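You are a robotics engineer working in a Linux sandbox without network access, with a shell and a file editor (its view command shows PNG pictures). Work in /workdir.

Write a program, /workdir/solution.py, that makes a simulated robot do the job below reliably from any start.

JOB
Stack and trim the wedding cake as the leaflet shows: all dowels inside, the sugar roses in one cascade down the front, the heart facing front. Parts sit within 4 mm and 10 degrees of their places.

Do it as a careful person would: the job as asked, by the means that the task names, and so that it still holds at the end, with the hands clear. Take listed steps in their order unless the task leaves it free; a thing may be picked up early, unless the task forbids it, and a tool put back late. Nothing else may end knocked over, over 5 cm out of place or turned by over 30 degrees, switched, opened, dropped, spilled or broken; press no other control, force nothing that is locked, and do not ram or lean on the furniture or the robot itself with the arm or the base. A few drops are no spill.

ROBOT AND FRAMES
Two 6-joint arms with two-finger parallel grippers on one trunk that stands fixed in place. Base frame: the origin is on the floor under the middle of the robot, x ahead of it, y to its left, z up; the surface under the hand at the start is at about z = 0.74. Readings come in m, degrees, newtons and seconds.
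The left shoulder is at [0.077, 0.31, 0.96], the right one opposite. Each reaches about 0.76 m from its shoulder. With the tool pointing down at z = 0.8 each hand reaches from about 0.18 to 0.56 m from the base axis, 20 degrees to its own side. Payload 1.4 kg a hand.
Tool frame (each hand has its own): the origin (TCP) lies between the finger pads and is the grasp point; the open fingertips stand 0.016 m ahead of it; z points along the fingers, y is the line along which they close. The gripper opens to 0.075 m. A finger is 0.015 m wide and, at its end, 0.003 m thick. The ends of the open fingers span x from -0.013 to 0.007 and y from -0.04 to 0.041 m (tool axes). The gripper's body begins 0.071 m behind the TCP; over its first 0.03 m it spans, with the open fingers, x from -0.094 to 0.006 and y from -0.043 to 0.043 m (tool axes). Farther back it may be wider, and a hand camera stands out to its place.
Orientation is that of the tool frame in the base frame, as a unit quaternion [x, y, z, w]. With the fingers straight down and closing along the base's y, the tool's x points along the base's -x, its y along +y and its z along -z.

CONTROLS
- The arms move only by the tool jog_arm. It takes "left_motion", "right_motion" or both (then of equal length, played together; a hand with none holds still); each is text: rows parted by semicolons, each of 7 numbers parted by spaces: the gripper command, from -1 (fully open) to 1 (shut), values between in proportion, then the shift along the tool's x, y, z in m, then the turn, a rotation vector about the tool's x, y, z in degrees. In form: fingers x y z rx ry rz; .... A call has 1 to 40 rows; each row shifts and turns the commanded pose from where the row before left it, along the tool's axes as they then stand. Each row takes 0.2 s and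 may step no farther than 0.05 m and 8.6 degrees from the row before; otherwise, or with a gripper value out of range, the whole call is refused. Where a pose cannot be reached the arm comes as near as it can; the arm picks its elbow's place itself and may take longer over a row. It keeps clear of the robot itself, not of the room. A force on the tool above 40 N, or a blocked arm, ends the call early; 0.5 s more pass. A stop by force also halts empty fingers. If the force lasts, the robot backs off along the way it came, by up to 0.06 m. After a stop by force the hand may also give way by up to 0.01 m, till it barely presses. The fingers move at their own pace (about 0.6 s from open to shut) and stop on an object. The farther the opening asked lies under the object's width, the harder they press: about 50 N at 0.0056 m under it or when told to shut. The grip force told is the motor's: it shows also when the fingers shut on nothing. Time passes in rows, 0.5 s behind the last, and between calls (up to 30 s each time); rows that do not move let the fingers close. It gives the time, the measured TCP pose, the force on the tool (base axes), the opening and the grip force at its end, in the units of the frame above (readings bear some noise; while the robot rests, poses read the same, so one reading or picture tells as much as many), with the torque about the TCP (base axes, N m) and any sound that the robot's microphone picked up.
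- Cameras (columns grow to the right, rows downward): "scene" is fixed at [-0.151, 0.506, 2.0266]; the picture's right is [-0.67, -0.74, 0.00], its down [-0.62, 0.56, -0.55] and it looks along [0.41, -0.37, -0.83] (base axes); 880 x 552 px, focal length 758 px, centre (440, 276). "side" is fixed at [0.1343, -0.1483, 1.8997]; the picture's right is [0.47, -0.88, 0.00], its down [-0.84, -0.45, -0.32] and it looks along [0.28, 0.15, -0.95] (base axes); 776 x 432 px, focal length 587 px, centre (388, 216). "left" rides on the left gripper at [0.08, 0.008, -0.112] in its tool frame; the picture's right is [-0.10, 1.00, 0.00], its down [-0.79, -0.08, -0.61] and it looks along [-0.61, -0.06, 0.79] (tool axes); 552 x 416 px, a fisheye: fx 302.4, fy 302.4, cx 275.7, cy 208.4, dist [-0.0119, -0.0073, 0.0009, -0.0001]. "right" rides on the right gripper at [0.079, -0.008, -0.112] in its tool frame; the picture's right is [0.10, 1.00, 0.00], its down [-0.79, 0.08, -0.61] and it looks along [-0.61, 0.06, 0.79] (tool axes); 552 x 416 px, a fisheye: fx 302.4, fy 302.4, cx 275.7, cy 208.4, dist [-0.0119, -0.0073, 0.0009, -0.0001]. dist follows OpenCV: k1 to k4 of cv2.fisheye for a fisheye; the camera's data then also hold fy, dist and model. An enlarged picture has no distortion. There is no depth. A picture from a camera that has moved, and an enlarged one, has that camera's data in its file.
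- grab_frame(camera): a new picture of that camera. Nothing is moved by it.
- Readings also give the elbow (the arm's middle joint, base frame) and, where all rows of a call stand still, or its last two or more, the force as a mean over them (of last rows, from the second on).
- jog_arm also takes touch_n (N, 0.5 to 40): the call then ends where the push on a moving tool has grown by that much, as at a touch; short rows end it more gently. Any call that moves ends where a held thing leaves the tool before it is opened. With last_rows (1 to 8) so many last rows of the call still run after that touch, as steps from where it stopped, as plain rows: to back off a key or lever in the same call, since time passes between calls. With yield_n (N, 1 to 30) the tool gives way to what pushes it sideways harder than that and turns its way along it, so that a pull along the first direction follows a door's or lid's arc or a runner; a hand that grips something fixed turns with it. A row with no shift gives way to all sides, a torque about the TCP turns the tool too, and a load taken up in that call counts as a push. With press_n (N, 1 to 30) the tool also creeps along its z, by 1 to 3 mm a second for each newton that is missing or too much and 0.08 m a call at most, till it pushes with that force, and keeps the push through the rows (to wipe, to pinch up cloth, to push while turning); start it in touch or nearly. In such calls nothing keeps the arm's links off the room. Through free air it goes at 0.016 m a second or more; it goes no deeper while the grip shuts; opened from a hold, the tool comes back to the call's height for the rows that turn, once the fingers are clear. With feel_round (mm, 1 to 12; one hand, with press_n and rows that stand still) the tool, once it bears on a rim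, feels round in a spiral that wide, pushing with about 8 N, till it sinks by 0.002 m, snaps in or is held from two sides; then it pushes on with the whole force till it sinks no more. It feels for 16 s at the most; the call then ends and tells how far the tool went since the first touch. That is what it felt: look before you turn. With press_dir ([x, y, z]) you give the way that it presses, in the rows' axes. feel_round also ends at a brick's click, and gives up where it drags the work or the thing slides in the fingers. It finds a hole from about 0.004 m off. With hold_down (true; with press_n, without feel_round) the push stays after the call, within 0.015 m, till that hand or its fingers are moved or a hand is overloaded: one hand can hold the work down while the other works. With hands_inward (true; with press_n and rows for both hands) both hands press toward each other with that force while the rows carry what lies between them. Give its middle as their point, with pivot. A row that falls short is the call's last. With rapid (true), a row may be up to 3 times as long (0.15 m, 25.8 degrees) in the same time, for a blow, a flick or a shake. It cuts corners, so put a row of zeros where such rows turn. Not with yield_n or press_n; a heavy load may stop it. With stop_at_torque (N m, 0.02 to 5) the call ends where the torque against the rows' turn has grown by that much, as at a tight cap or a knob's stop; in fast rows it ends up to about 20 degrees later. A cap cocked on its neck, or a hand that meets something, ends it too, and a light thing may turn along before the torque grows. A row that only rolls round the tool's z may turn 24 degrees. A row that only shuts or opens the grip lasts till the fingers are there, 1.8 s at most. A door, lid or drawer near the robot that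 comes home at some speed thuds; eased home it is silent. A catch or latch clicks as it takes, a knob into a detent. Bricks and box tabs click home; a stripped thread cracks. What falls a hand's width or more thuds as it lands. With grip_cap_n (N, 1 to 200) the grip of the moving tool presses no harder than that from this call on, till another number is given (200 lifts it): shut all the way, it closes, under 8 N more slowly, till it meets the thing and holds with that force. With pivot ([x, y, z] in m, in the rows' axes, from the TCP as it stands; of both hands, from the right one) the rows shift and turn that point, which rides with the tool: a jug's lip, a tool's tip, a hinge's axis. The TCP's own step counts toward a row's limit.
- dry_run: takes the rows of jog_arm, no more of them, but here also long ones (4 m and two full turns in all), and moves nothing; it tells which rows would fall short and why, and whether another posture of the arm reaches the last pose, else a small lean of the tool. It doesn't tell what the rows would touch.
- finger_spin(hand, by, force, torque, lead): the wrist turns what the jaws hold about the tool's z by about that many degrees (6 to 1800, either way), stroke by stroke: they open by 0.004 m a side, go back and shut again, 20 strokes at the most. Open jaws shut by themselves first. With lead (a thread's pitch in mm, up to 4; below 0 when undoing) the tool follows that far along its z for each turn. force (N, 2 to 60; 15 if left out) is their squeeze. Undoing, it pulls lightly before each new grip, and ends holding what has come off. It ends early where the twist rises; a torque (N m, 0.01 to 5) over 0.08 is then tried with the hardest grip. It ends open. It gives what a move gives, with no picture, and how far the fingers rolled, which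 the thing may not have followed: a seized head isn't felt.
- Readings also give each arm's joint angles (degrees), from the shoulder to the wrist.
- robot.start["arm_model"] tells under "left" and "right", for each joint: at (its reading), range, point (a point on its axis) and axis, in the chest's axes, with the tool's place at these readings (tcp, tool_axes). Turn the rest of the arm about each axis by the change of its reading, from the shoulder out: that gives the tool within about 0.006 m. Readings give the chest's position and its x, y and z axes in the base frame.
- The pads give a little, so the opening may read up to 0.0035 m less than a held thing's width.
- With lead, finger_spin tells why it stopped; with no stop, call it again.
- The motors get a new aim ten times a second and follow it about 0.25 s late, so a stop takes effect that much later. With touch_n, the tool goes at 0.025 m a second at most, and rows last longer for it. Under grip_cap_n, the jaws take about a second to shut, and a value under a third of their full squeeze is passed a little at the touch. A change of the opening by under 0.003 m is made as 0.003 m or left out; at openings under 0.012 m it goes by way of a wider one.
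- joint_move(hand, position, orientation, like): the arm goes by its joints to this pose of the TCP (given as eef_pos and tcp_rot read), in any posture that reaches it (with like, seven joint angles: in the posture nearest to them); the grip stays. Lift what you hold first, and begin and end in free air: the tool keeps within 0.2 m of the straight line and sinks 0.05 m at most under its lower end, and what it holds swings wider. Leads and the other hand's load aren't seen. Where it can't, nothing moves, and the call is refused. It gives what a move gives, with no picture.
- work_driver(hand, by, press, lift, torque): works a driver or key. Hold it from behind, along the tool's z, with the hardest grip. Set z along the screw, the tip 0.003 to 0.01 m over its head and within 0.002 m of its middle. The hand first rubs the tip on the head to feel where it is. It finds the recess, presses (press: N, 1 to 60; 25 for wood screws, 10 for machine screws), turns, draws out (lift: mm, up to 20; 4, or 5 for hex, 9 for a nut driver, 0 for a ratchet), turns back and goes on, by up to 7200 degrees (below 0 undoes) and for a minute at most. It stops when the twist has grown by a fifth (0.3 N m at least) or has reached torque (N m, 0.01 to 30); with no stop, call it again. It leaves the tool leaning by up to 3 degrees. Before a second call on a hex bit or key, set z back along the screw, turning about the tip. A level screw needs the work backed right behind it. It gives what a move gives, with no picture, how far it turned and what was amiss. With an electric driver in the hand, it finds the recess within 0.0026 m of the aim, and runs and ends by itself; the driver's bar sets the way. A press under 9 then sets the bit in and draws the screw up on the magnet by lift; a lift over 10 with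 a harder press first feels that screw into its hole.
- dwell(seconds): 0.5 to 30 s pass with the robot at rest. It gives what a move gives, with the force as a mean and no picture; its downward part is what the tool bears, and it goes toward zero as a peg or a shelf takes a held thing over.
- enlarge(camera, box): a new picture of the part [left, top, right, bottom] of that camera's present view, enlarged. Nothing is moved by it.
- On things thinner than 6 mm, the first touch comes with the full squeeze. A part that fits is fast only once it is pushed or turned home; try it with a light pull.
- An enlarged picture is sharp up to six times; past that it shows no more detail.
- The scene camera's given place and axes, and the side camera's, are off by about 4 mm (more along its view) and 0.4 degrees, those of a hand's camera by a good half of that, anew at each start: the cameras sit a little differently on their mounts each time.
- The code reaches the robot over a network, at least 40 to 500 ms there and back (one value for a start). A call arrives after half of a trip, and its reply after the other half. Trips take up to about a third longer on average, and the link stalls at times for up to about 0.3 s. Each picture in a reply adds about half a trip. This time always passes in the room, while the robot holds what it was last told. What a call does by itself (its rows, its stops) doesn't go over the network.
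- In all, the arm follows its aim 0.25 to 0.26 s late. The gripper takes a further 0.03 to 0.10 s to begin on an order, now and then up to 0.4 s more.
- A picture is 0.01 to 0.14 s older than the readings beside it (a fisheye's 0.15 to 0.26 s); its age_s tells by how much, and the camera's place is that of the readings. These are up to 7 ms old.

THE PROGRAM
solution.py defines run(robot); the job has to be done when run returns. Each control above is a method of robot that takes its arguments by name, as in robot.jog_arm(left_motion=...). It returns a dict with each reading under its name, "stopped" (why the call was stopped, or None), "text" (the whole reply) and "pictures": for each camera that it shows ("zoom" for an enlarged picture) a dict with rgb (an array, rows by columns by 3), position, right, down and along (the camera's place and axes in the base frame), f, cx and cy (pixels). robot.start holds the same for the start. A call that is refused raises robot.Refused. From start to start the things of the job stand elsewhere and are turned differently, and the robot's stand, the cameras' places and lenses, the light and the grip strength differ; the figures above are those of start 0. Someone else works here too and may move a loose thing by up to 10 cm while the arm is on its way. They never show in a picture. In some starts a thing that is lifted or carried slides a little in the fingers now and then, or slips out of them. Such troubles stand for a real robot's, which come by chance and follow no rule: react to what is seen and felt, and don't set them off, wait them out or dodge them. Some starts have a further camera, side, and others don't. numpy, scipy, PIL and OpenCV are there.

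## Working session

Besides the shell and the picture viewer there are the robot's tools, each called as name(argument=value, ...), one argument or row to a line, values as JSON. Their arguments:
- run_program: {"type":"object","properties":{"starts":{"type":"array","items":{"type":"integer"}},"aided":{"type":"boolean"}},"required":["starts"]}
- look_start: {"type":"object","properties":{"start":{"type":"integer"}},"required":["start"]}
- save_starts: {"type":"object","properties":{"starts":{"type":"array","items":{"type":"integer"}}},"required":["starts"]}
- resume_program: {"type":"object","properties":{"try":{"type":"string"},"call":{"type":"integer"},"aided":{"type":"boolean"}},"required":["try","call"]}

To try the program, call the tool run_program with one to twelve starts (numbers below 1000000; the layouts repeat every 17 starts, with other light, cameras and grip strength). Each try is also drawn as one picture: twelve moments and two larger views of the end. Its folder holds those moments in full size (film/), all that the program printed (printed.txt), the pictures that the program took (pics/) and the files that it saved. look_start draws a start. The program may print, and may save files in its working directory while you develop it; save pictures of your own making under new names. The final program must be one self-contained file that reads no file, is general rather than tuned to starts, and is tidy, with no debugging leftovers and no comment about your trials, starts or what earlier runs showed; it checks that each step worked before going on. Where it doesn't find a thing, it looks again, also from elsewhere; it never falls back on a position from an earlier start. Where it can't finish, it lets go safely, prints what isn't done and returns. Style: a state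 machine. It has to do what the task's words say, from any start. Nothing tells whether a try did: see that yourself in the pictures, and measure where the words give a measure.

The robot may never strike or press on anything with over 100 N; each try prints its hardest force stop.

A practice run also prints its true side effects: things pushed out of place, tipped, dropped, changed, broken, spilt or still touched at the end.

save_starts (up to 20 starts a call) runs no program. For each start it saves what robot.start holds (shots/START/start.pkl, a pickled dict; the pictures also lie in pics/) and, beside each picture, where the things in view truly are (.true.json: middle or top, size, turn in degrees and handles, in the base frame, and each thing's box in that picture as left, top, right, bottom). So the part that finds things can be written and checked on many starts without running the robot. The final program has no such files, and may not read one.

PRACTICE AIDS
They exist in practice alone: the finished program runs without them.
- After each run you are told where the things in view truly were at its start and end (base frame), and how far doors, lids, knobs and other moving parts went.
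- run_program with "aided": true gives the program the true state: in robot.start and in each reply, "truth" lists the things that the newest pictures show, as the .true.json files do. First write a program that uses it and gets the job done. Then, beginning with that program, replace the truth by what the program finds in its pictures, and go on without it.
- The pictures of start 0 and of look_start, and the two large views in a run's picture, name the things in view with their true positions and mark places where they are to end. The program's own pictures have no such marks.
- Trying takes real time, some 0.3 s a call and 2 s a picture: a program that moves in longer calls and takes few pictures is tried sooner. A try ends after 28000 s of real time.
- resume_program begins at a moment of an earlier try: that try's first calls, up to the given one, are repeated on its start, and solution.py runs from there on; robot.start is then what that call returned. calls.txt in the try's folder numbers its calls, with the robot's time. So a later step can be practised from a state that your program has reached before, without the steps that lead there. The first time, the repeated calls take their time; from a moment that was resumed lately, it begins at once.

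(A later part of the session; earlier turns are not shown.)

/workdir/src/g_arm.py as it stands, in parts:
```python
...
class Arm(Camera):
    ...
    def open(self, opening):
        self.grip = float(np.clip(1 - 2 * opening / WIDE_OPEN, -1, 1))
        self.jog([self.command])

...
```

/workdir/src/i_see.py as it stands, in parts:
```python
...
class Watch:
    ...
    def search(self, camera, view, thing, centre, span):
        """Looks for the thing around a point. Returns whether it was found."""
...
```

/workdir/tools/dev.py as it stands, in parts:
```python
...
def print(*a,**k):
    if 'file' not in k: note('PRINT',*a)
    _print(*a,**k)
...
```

View /workdir/runs/041_start104/film.png

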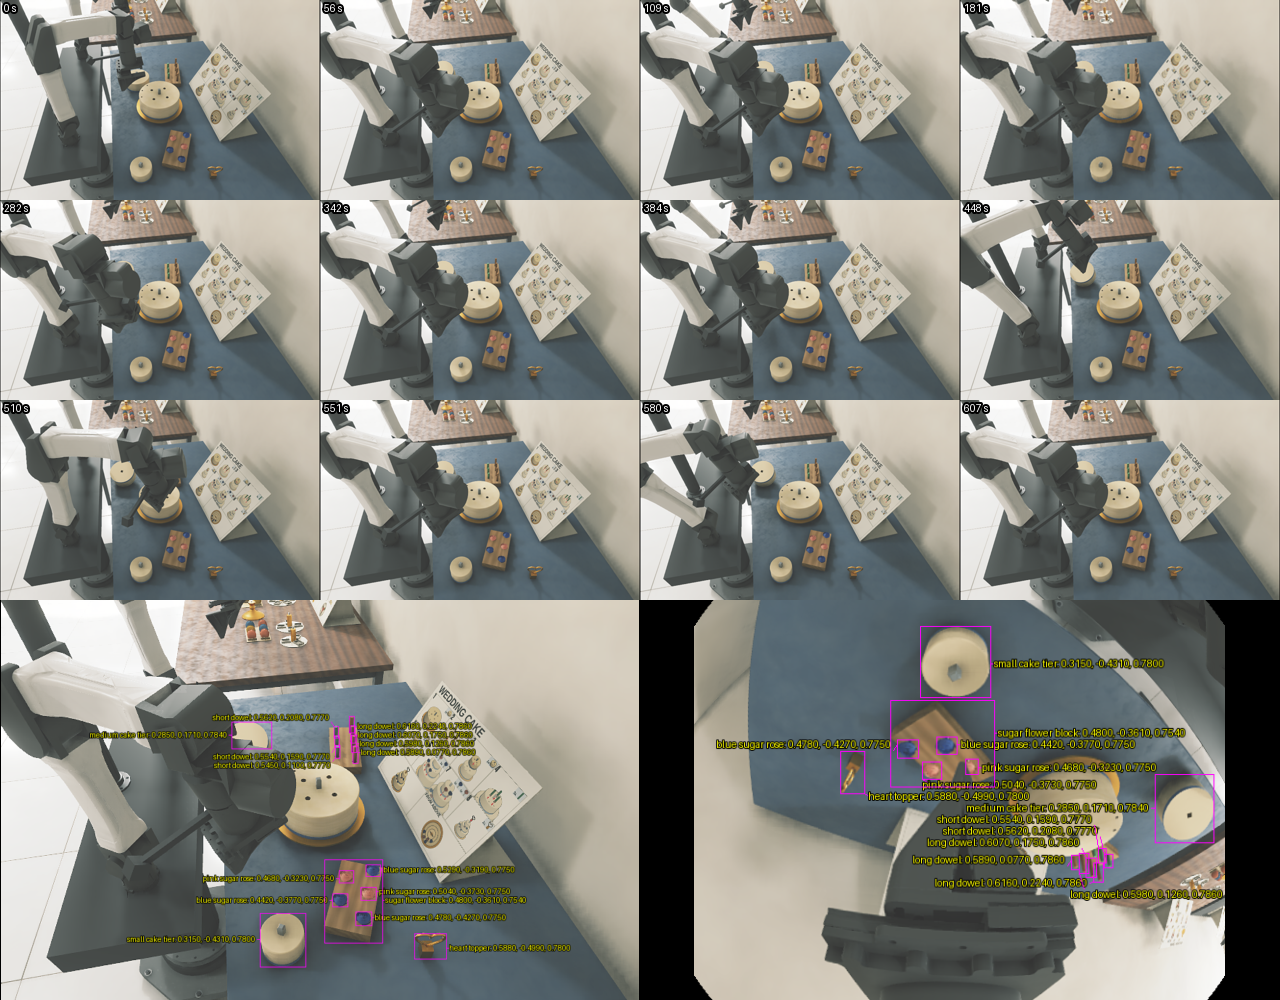

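```bash
cd /workdir; for f in $(grep -l "held thing left" runs/*/log.txt); do echo "# $f"; grep -B3 -A2 "held thing left" $f | grep -E "  go|STOP|close" | sed 's/  */ /g' | cut -c1-135; done | tail -60
```

```text
# runs/012_start221/log.txt
# runs/012_start238/log.txt
# runs/012_start255/log.txt
# runs/012_start289/log.txt
# runs/012_start306/log.txt
# runs/012_start323/log.txt
# runs/012_start340/log.txt
# runs/012_start357/log.txt
# runs/013_start493/log.txt
# runs/013_start510/log.txt
# runs/027_start102/log.txt
[223 265] STOP stopped in row 3 (left hand): the held thing left the tool; the commanded pose is now the measured one
[223 265] go left 1 [ 450.4 -103.9 977.9] [-42.1 36.9] err [ 6.5 -6.2 9. ] 3.1 w 0.3
# runs/027_start103/log.txt
[153 155] STOP stopped in row 12 (left hand): the held thing left the tool; the commanded pose is now the measured one
[153 155] go left 6 [401.5 99.5 992.1] [44.1 31. ] err [-39.4 196.6 41. ] 21.2 w 0.0
# runs/027_start104/log.txt
[153 173] go right 6 [ 445.8 -102.1 990.2] [44.5 30.9] err [-2.7 -1.4 -2.4] 1.0 w 14.9
[155 175] STOP stopped in row 1 (right hand): the held thing left the tool; the commanded pose is now the measured one
[156 179] go left 1 [329.4 19.7 973.8] [-50. 45.] err [-1.7 0.3 1.3] 0.1 w 74.9
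# runs/027_start105/log.txt
[376 558] STOP stopped in row 6 (right hand): the held thing left the tool; the commanded pose is now the measured one
[376 558] go right 1 [ 387.2 -105.5 1050.2] [47.2 21.6] err [ 5.5 -14.4 -6.1] 5.1 w 0.0 F [0.1 1. 1. ]
# runs/027_start106/log.txt
[698 712] go right 1 [ 509.8 -533.6 844.4] [-25.7 32. ] err [-0.1 -0.1 -0.3] 0.2 w 15.0 F [ 0.5 0.7 -4.1]
[700 714] STOP stopped in row 6 (right hand): the held thing left the tool; the commanded pose is now the measured one
[700 714] go right 6 [ 452.9 -108.9 1041.7] [44.6 31.8] err [ 32.1 -410.6 -35.2] 70.4 w 0.0
# runs/030_start104/log.txt
[ 48 53] STOP stopped in row 6 (right hand): the held thing left the tool; the commanded pose is now the measured one
[ 48 53] go right 2 [363.2 108.4 974.2] [52.2 30.2] err [ 6.3 8.6 -5.3] 4.7 w 0.0
# runs/037_start110/log.txt
[424 595] go right 1 [ 260.7 -435.4 816. ] [-16.5 28. ] err [-0.2 -0.2 -1. ] 0.2 w 35.0
[426 599] STOP stopped in row 1 (right hand): the held thing left the tool; the commanded pose is now the measured one
[426 599] close right w 9.7 0.9
# runs/037_start113/log.txt
[219 303] close right w 14.2 7.2
[221 306] go right 1 [317.1 149.7 849.4] [103.3 31.7] err [-0.4 -2.4 -8. ] 1.3 w 13.9 F [ 0.1 1.3 -7.3]
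[222 309] STOP stopped in row 6 (right hand): the held thing left the tool; the commanded pose is now the measured one
[222 309] go right 6 [ 418.6 -129.1 984.4] [45. 31.7] err [-114.5 253.2 1.4] 58.4 w 0.0
# runs/040_start104/log.txt
[ 68 89] go right 1 [ 323.1 -428.8 816. ] [-75.4 28. ] err [-0.9 -0.2 -0.6] 0.5 w 34.3
[ 77 100] STOP stopped in row 1 (right hand): the held thing left the tool; the commanded pose is now the measured one
[101 131] go right 1 [ 309.9 -381.2 848.2] [-75.3 28.2] err [ 0.8 -0.1 2.6] 0.6 w 40.3
# runs/040_start117/log.txt
[ 30 30] go left 1 [373.6 229. 822. ] [24. 28.] err [-1.4 0.3 0.7] 0.1 w 34.4
[ 33 32] STOP stopped in row 1 (left hand): the held thing left the tool; the commanded pose is now the measured one
[ 63 68] go left 1 [327.3 209.2 855.9] [24. 28.3] err [ 2.3 -1.2 0.7] 0.8 w 40.0
[ 72 84] go right 1 [314.4 -93.3 816. ] [43.1 28. ] err [ 1. -0.2 -0.8] 0.3 w 33.6
[ 75 86] STOP stopped in row 1 (right hand): the held thing left the tool; the commanded pose is now the measured one
[105 122] go right 1 [ 293.4 -113.9 867.6] [43. 28.] err [4.3 1.9 4.3] 1.3 w 40.4
# runs/041_start104/log.txt
[ 36 44] close right w 14.6 4.5
[ 38 47] go right 1 [366.3 114.2 851.2] [51.9 32. ] err [-4. -5.2 -6.2] 1.5 w 14.6 F [-0.6 -0.2 -7.6]
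[ 39 50] STOP stopped in row 12 (right hand): the held thing left the tool; the commanded pose is now the measured one
[ 39 50] go right 6 [ 425. -102.8 986.2] [45.3 32. ] err [-18. 82.6 48.5] 4.6 w 0.0
# runs/041_start117/log.txt
[ 90 97] close left w 14.4 3.2
[ 92 101] go left 1 [ 324.1 -102.6 844.2] [-48.4 40.2] err [-0.6 0.8 0.8] 0.3 w 14.4 F [ 0.9 -1.1 -3.8]
[ 93 104] STOP stopped in row 10 (left hand): the held thing left the tool; the commanded pose is now the measured one
[ 93 104] go left 6 [ 491.1 13.8 1041.2] [-44.7 40.2] err [-136.9 -98.1 48.1] 4.1 w 0.0
```

```bash
cd /workdir; cat > tools/sl.py <<'E'
import glob,re,sys
H={'long':68,'short':50,'medium':20,'small':20,'blue':45,'pink':45,'heart':29}
for f in sorted(sum((glob.glob('/workdir/runs/%s/log.txt'%a) for a in sys.argv[1:]),[])):
    out=[]; cur=[]; k=None
    def flush():
        if cur:
            z=[c[0]-H[k] for c in cur[:9]]; l=[c[1]-L for c in cur[:9]]
            out.append('%s%+.0f%+.0f'%(k[0]+k[1]*(k[0]=='s'),z[0],z[-1])+('/%+.0f°'%max(l,key=abs) if max(map(abs,l))>5 else ''))
    for l in open(f):
        if '] plan ' in l: flush(); cur=[]; k=l.split('] plan ')[1].split()[0]; L=float(re.search(r'\[ *\S+ +(\S+) *\] -?\d+$',l.strip()).group(1))
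        m=re.search(r'see_together q.*off \[(.*?)\] lean (\S+)',l)
        if m: cur.append((float(m.group(1).split()[2]),float(m.group(2))))
    flush(); print(f.split('/')[-2][-12:].replace('start',''),' '.join(out))
E
python tools/sl.py '036*' '037*' '039*' '041*'
```

```text
036_103 l-2-2 l-3-3 l-3-2 l-1-1 m-0+0 sh+0+1 sh+1+1 sh-0-0 sm-2-2 b-4-4 p+1+1 b-2-2 p-0-0 b-2-2 h+2+2
036_104 l-1-1 l-3-2 l-4-4 l-2-2 m+0+1 sh-1-0 sh+0-2/-16° sh-2-1 sm+5+4 b-0-1 p-1-1 b-1-2 p-0-0 b-0-1 h-3-3
036_105 l-1-1 l-2-2 l+2+2 l-2-2 m+2+3 sh-2-2 sh+0+0 sh-1-1 sm-0+0 b-1-2 p+0+0 b-0-0 p-1-1 b-2-2 h+1+2
036_107 l+2+2 l-3-2 l-2-2 l-2-2 m-0+1 sh-1-1 sh-1-1 sh-0-0 sm-2-2 b-1-1 p-2-2 b-1-1 p-1-1 b-1-1 h-2-2
036_108 l-1-1 l-2-2 l-2-2 l-2-2 m+0+1 sh-2-2 sh-1-1 sh-2-2 sm-1-0 b-1+1/-16°
036_109 l-1-1 l-2-2 l-1-1 l-1-1 m-0+0 sh-1-1 sh-1-1 sh-1-1 sm-1-1 b-0+0 p+0+0 b-0-0 p-1-1 b+0+0 h+1+1
037_108 l+1+1 l-2-2 l-2-2 l+0-0 m-1+0 sh-1-1 sh-1-1 sh-1-1 sm-2-2 b-1-1 p-2-2 b-1-1 p-0-1 b+0+0 h-0-0
037_110 l-3-2 l-2-2 l-2-2 l-3-3 m+0+2 sh-5-4 sh+1+1 sh-1-0
037_111 l+0+0 l-2-1 l-1-1 l-2-2 m+0+2 sh-1-1 sh-0-0 sh+2+2 sm-3-3 b-1-1 p-0-0 b-1-1 p-2-1 b-1-0 h+0-0
037_112 l-1-0 l-1-1 l-3-2 l-1-2 m+1+3 sh-1-1 sh-2-2 sh-1-1 sm-1-1 b-2-2 p-2-3 b-2-2 p-1-1 b-2-3 h-2-2
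037_113 l+0+1 l-2-2 l-2-2 l-2-2 m-2-2 sh-0-0 sh-4-4 sh-1-1 sm-1-1 b+2+1 p+2+3 b-1-2 p-0-0 b-2-2 h-1-1
037_114 l-2-2 l-2-1 l-3-3 l-2-2 m-1-1 sh+0+1 sh+1+1 sh+2+2 sm-2-2 b-1-2/-6° p+0+0 b-0-0 p-2-2 b-1-1 h+13+13
039_110 l-3-2 l-3-3 l-1-1 l-2-2 m+2+5 sh-6-5 sh-2-2 sh-0-0 sm-2-2 b-2-2 p-1-1 b-1-1 p+2+2 b-1-1 h+0+0
039_113 l-2-2 l+1+1 l+0+1 l-3-3 m-2-0 sh+0+0 sh+3+2 sh-2-1 sm+0+0 b-1-1 p-1-1 b-2-2 p-0-1 b-1-1 h-0-0
039_115 l-1-1 l-2-2 l-2-2 l-1-1 m+1+4
039_116 l-1+1 l-2-2 l+5+5 l-1-0 m-0-0 sh+0+0 sh+2+2 sh-0-0
039_117 l+1+1 l-1-1 l-2-2 l-2-2 m+1+2 sh+0+2 sh-1-27 sh-1+1 sm-2-2 b-4-4 p+2+2/-12° b-2-2 p-1-1 b-2-2
039_118 l-4-4 l-0-0 l-2-2 l-1-1 m+1+2 sh+0+1 sh+0+0 sh-1-1 sm-1-1 b+2+2 p-1-1 b-0-1 p+1+1 b-0-1 h-2-2
041_104 
041_115 m+6+10 sm+11+11
041_116 m+3+3 sm-1-1
041_117 m+1+2
```

```bash
cd /workdir && ls src tools x runs | head -150 && wc -l src/*.py && cat build.sh
```

```text
runs:
002_start0
003_start0
004_start0
005_start0
005_start2
006_start0
007_start0
008_start0
009_start0
010_start0
011_start0
011_start102
011_start119
011_start17
011_start34
011_start51
011_start68
011_start85
012_start170
012_start187
012_start204
012_start221
012_start238
012_start255
012_start272
012_start289
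012_start306
012_start323
012_start340
012_start357
013_start408
013_start425
013_start442
013_start459
013_start476
013_start493
013_start510
013_start527
014_start0
015_start0
016_start0
016_start2
017_start0
017_start1
018_start6
019_start6
020_start6
021_start6
022_start6
023_start6
024_start6
025_start6
026_start6
027_start102
027_start103
027_start104
027_start105
027_start106
027_start107
028_start102
028_start103
028_start104
028_start105
028_start106
028_start107
029_start103
030_start104
030_start105
030_start106
030_start107
031_start102
032_start102
033_start102
034_start102
034_start103
034_start104
034_start105
034_start106
034_start107
035_start102
036_start103
036_start104
036_start105
036_start107
036_start108
036_start109
037_start108
037_start110
037_start111
037_start112
037_start113
037_start114
038_start114
039_start110
039_start113
039_start115
039_start116
039_start117
039_start118
040_start104
040_start115
040_start117
041_start104
041_start115
041_start116
041_start117

src:
a_geom.py
b_view.py
c_model.py
d_things.py
e_fit.py
f_find.py
g_arm.py
h_plan.py
i_see.py
j_work.py

tools:
a1.py
a2.py
a3.py
b1.py
base.py
c1.py
c2.py
c3.py
c4.py
c5.py
c6.py
dent.py
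dev.py
e1.py
e2.py
e3.py
e4.py
e5.py
ed.py
en.py
g0.py
lay.py
lg.sh
mont.py
mv.py
orb.py
ov.py
ovm.py
p1.py
   81 src/a_geom.py
   78 src/b_view.py
  104 src/c_model.py
  237 src/d_things.py
  112 src/e_fit.py
   77 src/f_find.py
  258 src/g_arm.py
  161 src/h_plan.py
  184 src/i_see.py
  325 src/j_work.py
 1617 total
#!/bin/bash
# build.sh [final] : assemble solution.py
cd /workdir
if [ "$1" = final ]; then cat src/*.py > solution.py; else cat src/*.py $1 tools/dev.py > solution.py; fi
python -c "compile(open('/workdir/solution.py').read(),'s','exec')"
```

```bash
cd /workdir && cat src/j_work.py
```

```text
# ----------------------------------------------------------------------------------------------
# The work
# ----------------------------------------------------------------------------------------------
MOST_SETBACKS = 6    # for one step of the leaflet
LOOKOUTS = [(0.3, 0.2, 1.08, -15, 25), (0.27, 0.44, 1.06, 20, 18), (0.22, 0.3, 1.04, -35, 20), (0.4, 0.38, 1.05, -40, 28)]


class Job:
    """A state machine: each state is a method that does one step, checks it and returns the next state."""

    def __init__(self, robot):
        self.robot, self.world = robot, World()
        self.arms = [Arm(robot, "left"), Arm(robot, "right")]
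        fixed = [Camera(robot, name) for name in ("scene", "side") if name in robot.start["pictures"]]
        self.watch = Watch(self.world, fixed, self.arms)
        self.todo, self.missing = self.world.leaflet_steps(), []
        self.arm = self.part = self.slot = self.grasp = self.spin = self.origin = None
        self.entries = 0

    def run(self, state):
        while state is not None:
            try:
                state = state()
            except (Trouble, self.robot.Refused) as trouble:
                print(f"In step '{state.__name__}': {trouble}.")
                self.world.setbacks += 1
                over = self.world.setbacks - MOST_SETBACKS
                state = self.recover if over <= 0 else self.give_up if over <= 2 else self.report

    # Moves

    def other(self, arm):
        return self.arms[1 - self.arms.index(arm)]

    def obstacles(self, arm):
        other = self.other(arm)
        return sum((part.placed() for part in other.parts), self.world.obstacles() + other.bulk())

    @staticmethod
    def move(arm, *goals, **options):
        """Returns whether the arm went all the way."""
        joints = joints_of(arm.root, arm.as_read(goals[-1]))
        if np.any((joints < JOINT_LOW - 4) | (joints > JOINT_HIGH + 4)):
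            raise Trouble(f"the {arm.name} arm cannot reach so far")
        stopped = arm.go(*goals, **options) or ""
        for part in arm.parts:
            if arm.opening < 0.5 * part.hold.width:
                arm.release(None)
                raise Trouble(f"the {part.name} has slipped out of the fingers")
        if "force" in stopped or "block" in stopped:
            raise Trouble(f"the {arm.name} arm has met something")
        return not stopped

    def travel(self, arm, goal, pace=0.035, lowest=0.0):
        for _ in range(3):
            if self.move(arm, *plan_route(arm, goal, self.obstacles(arm), lowest), pace=pace):
                return
        raise Trouble(f"the {arm.name} arm does not get there")

    def near(self, arm, goal, target):
        self.travel(arm, plan_standoff(arm, goal, self.obstacles(arm), target))

    def hover(self, arm, x, y, z, heading, lean, lowest=0.0):
        """Goes to a pose that is given for the left hand, and mirrored for the right."""
        side = np.sign(arm.root[1])
        goal = hand_pose([x, y * side, z], heading * side, lean)
        if length(goal[:3, 3] - arm.pose[:3, 3]) > 0.02 or abs(heading_and_lean(arm.pose)[0] - heading * side) > 10:
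            self.travel(arm, goal, lowest=lowest)

    def rest(self, arm, lowest=0.0):
        self.hover(arm, 0.27, 0.44, 1.04, -25, 15, lowest)

    def rest_both(self, lowest=0.0):
        """The hand that is less far out makes way first."""
        for arm in sorted(self.arms, key=lambda arm: length((arm.pose[:3, 3] - arm.root)[:2])):
            self.rest(arm, lowest)

    def post(self, watcher):
        """Brings the free hand to where it sees the slot from the side."""
        watcher.open(WIDE_OPEN)
        for goal in plan_posts(self.world, watcher, self.slot, self.arm, self.tool_over(self.slot.depth)):
            route = plan_route(watcher, goal, self.obstacles(watcher))
            if watcher.can_go(*route):
                self.move(watcher, *route, pace=0.035)
                return
        raise Trouble(f"the {watcher.name} arm has no place to watch from")

    def retreat(self, arm):
        self.move(arm, plan_retreat(arm, self.obstacles(arm)), pace=0.015)

    def tool_over(self, height):
        """The tool pose that holds the part so high over its seat."""
        return raised(self.slot.pose @ upright((0, 0, 0), self.spin), height) @ inverse(self.part.offset)

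    def steer(self, height, **options):
        """Brings the part's foot so high over the slot's mouth; a small turn is not worth the play that it stirs up."""
        goal = self.tool_over(self.slot.depth + height)
        if length(turn_of(goal[:3, :3].T @ self.arm.pose[:3, :3])) < 2.2:
            goal = pose(self.slot.mouth + height * UP - self.part.foot) @ self.arm.pose
        self.move(self.arm, goal, **options)

    def miss(self, rough=False):
        """Looks with both hands how far the part's foot is from the slot's mouth."""
        part, slot = self.part, self.slot
        self.watch.see_together(self.arm, self.other(self.arm), part, slot, rough)
        miss = part.foot - slot.mouth
        note('miss', miss * 1000, 'tilt %.1f yaw %.1f' % (tilt_of(part.pose), wrap(yaw_of(part.pose) - yaw_of(slot.pose) - self.spin)))
        return miss

    def squeeze(self):
        """Closes the fingers; on a soft part they press harder step by step, till it gives as much as it can without a dent."""
        arm, hold = self.arm, self.part.hold
        for force in np.arange(hold.force, hold.force + 8, 0.7):
            arm.close(force)
            if not self.part.weight:
                return
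            arm.wait(1)
            if arm.opening < hold.width + 0.0001:
                return

    # States

    def prepare(self):
        """Finds the cameras' places on the hands, and takes a first look before anything moves."""
        for arm in self.arms:
            arm.calibrate()
        self.watch.survey(self.world.unknown(), [*self.watch.fixed, *self.arms])
        return self.survey

    def survey(self):
        """Looks for the things whose place is not known, if need be from several places."""
        world, watch = self.world, self.watch
        self.rest_both(1.02)
        watch.survey(world.unknown(), [*watch.fixed, *self.arms])
        for lookout, arm in itertools.product(LOOKOUTS, self.arms):
            if world.unknown():
                self.hover(arm, *lookout, lowest=1.06)
                watch.survey(world.unknown(), [arm, *watch.fixed])
                self.rest(arm, 1.06)
        if world.unknown():
            raise Trouble("not found: " + ", ".join(thing.name for thing in world.unknown()))
        if world.leaflet.offset is None:
            watch.place_leaflet()
        return self.choose

    def choose(self):
        """Picks the part, the arm and the grasp for the leaflet's next step."""
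        if not self.todo:
            return self.finish
        world, slot = self.world, self.todo[0]
        plan = best_move(world, self.arms, world.spare(slot.kind), slot)
        if plan.cost > 3 and "dowel" not in slot.kind:
            alike = [later for later in self.todo[1:] if (later.kind, later.host) == (slot.kind, slot.host)]
            stops = [alike] if slot.is_hole else free_spots(world, plan.part)
            plan = plan_detour(world, self.arms, plan.part, slot, stops, min(plan.cost - 1.5, 20)) or plan
        if np.isinf(plan.cost):
            raise Trouble(f"no arm can bring the {slot}")
        cost, self.arm, self.part, self.slot, self.grasp, self.spin = plan
        note('plan', self.slot.kind, self.slot is slot, self.arm.name, '%.1f' % cost, np.array(heading_and_lean(self.part.pose @ self.grasp)), self.spin)
        return self.approach

    def approach(self):
        """Brings the hand near the part, and looks whether it is still where it was."""
        arm, part = self.arm, self.part
        self.rest(self.other(arm))
        expected = part.pose
        self.near(arm, raised(part.pose @ self.grasp, part.height - part.rise - part.hold.height + 0.045), part.foot)
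        self.watch.locate(arm, part.base)
        moved = length(part.place - expected[:3, 3]) > 0.025 or abs(wrap(yaw_of(part.pose) - yaw_of(expected))) > 12
        return self.choose if moved or part.name != self.slot.kind else self.grip

    def grip(self):
        """Brings the fingers around the part under the eye of their camera, closes them and lifts."""
        arm, part = self.arm, self.part
        goal = part.pose @ self.grasp
        arm.open(part.hold.opening)
        self.travel(arm, raised(goal, 0.025), 0.02)
        self.watch.register(arm, part.base)
        for tries, height in enumerate((0.007, 0, 0, 0, 0, 0, 0, 0, 0)):
            self.move(arm, raised(goal, height), pace=0.01)
            self.watch.register(arm, part.base)
            miss = (inverse(goal) @ arm.pose)[:3, 3]
            note('grasp miss', miss * 1000)
            if np.all(abs(miss) < np.array([0.002, 0.0013, 0.002]) + 0.0002 * tries):
                break
        else:
            raise Trouble(f"the fingers do not get around the {part.name}")
        self.squeeze()
        if arm.opening < 0.7 * part.hold.width:
            raise Trouble(f"the fingers have missed the {part.name}")
        self.origin = Slot(part.name, None, part.pose)
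        offset = inverse(arm.pose) @ part.pose
        offset[1, 3] -= (offset @ self.grasp)[1, 3]
        arm.hold(part, offset)
        self.move(arm, raised(arm.pose, 0.012 if self.slot.host is None else 0.03), pace=0.01, free=False)
        return self.set_down if self.slot.host is None else self.carry

    def set_down(self):
        """Stands the part on the table, turned so that it can be taken up better."""
        arm = self.arm
        if length(self.slot.pose[:3, 3] - self.part.place) > 0.03:
            self.travel(arm, self.tool_over(0.02))
        else:
            turn = heading_and_lean(self.tool_over(0))[0] - heading_and_lean(arm.pose)[0]
            self.move(arm, *[self.part.pose @ upright((0, 0, 0), share * turn) @ inverse(self.part.offset) for share in (1 / 3, 2 / 3)],
                      self.tool_over(0.012))
        arm.load = 0.0
        self.move(arm, self.tool_over(-0.002), pace=0.005, free=False)
        return self.release

    def carry(self):
        """Brings the part over its slot, and the other hand to where it sees that from the side."""
        arm, watcher, slot = self.arm, self.other(self.arm), self.slot
        self.rest(watcher)
        self.near(arm, self.tool_over(slot.depth + 0.025), slot.mouth)
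        self.watch.locate(arm, self.world.large)
        self.post(watcher)
        self.watch.locate(watcher, self.world.large)
        self.miss(rough=True)
        self.travel(arm, self.tool_over(slot.depth + 0.012), 0.015)
        self.miss(rough=True)
        self.entries = 0
        return self.align

    def align(self):
        """Steers till the part's foot is seen just over the mouth."""
        for tries in range(12):
            self.steer(0.004, pace=0.006)
            miss = self.miss()
            if length(miss[:2]) < (0.0008 if self.slot.is_hole else 0.001) + 0.0001 * tries and miss[2] < 0.007:
                return self.enter
        raise Trouble(f"the {self.part.name} does not come to rest over its place")

    def enter(self):
        """Lowers the part a little way, and looks whether it goes in."""
        way_in = min(0.008, self.slot.depth - self.slot.let_go)
        self.steer(-way_in, pace=0.004, free=False)
        miss = self.miss()
        if self.part.weight and miss[2] < -0.0012 and length(miss[:2]) < 0.0018:
            return self.release
        if not self.part.weight and miss[2] < -0.5 * way_in and length(miss[:2]) < 0.0025:
            return self.seat
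        self.entries += 1
        if self.entries > 4:
            raise Trouble(f"the {self.part.name} does not go in")
        self.steer(0.008, pace=0.006, free=False)
        self.miss()
        return self.align

    def seat(self):
        """Lowers the part till the hole or the peg guides it for good."""
        slot = self.slot
        self.steer(slot.let_go - slot.depth, pace=0.005, free=False)
        if self.part.foot[2] > slot.mouth[2] - 0.65 * (slot.depth - slot.let_go):
            raise Trouble(f"the {self.part.name} sticks")
        return self.release

    def release(self):
        """Opens the fingers, on a tier gently so that it slides down its peg, and draws the hand back."""
        arm, part, slot = self.arm, self.part, self.slot
        if part.weight and slot.host is not None:
            arm.open(arm.opening + 0.0005)
        arm.open(max(part.hold.width + 0.009, 0.03) if slot.is_hole else part.hold.opening)
        arm.release(slot.seat, slot.host)
        self.retreat(arm)
        return self.check

    def check(self):
        """Looks whether the part has come to rest on its seat. If it stands too high, it is set anew."""
        arm, part, slot = self.arm, self.part, self.slot
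        if slot.host is None:
            self.watch.locate(arm, part)
            return self.choose
        height = self.watch.height_in([self.other(arm), arm, *self.watch.fixed], part, slot)
        self.rest(self.other(arm))
        if height is None:
            self.rest(arm)
            height = self.watch.height_in([*self.watch.fixed, *self.arms], part, slot)
        if height is None and part.footprint is not None:
            part.put(None)
            raise Trouble(f"the {part.name} is not on its place")
        if height is not None and height > 0.003:
            part.put(raised(slot.seat, height), slot.host)
            raise Trouble(f"the {part.name} stands {height / MM:.0f} mm too high")
        if slot is self.todo[0]:
            self.missing += [slot] if height is None else []
            self.todo.pop(0)
            part.done, self.world.setbacks = True, 0
        return self.choose

    def recover(self):
        """Goes on with the part if it is still held; else clears the hand and looks around anew."""
        arm, part, slot = self.arm, self.part, self.slot
        if arm is not None and arm.parts:
            height = 0.012 if slot.host is None else np.clip(slot.mouth[2] + 0.02 - part.foot[2], 0.005, 0.05)
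            self.move(arm, raised(arm.pose, height), pace=0.01, free=False)
            return self.set_down if slot.host is None else self.carry
        self.arm = None
        if arm is not None and gaps(self.obstacles(arm), arm.pose, arm.balls()) < 0.03:
            arm.open(max(arm.opening, part.hold.opening))
            self.retreat(arm)
        return self.survey

    def give_up(self):
        """Takes a part that is still held back to where it came from."""
        arm = self.arm
        if arm is not None and arm.parts:
            self.slot, self.spin = self.origin, 0
            self.move(arm, raised(arm.pose, 0.04), pace=0.01, free=False)
            self.set_down()
            self.release()
        return self.finish

    def finish(self):
        self.rest_both()
        return self.report

    def report(self):
        left = ", ".join(map(str, self.missing + self.todo))
        print(f"Not done: {left}." if left else "The cake is finished.")


def run(robot):
    job = Job(robot)
    job.run(job.prepare)
```

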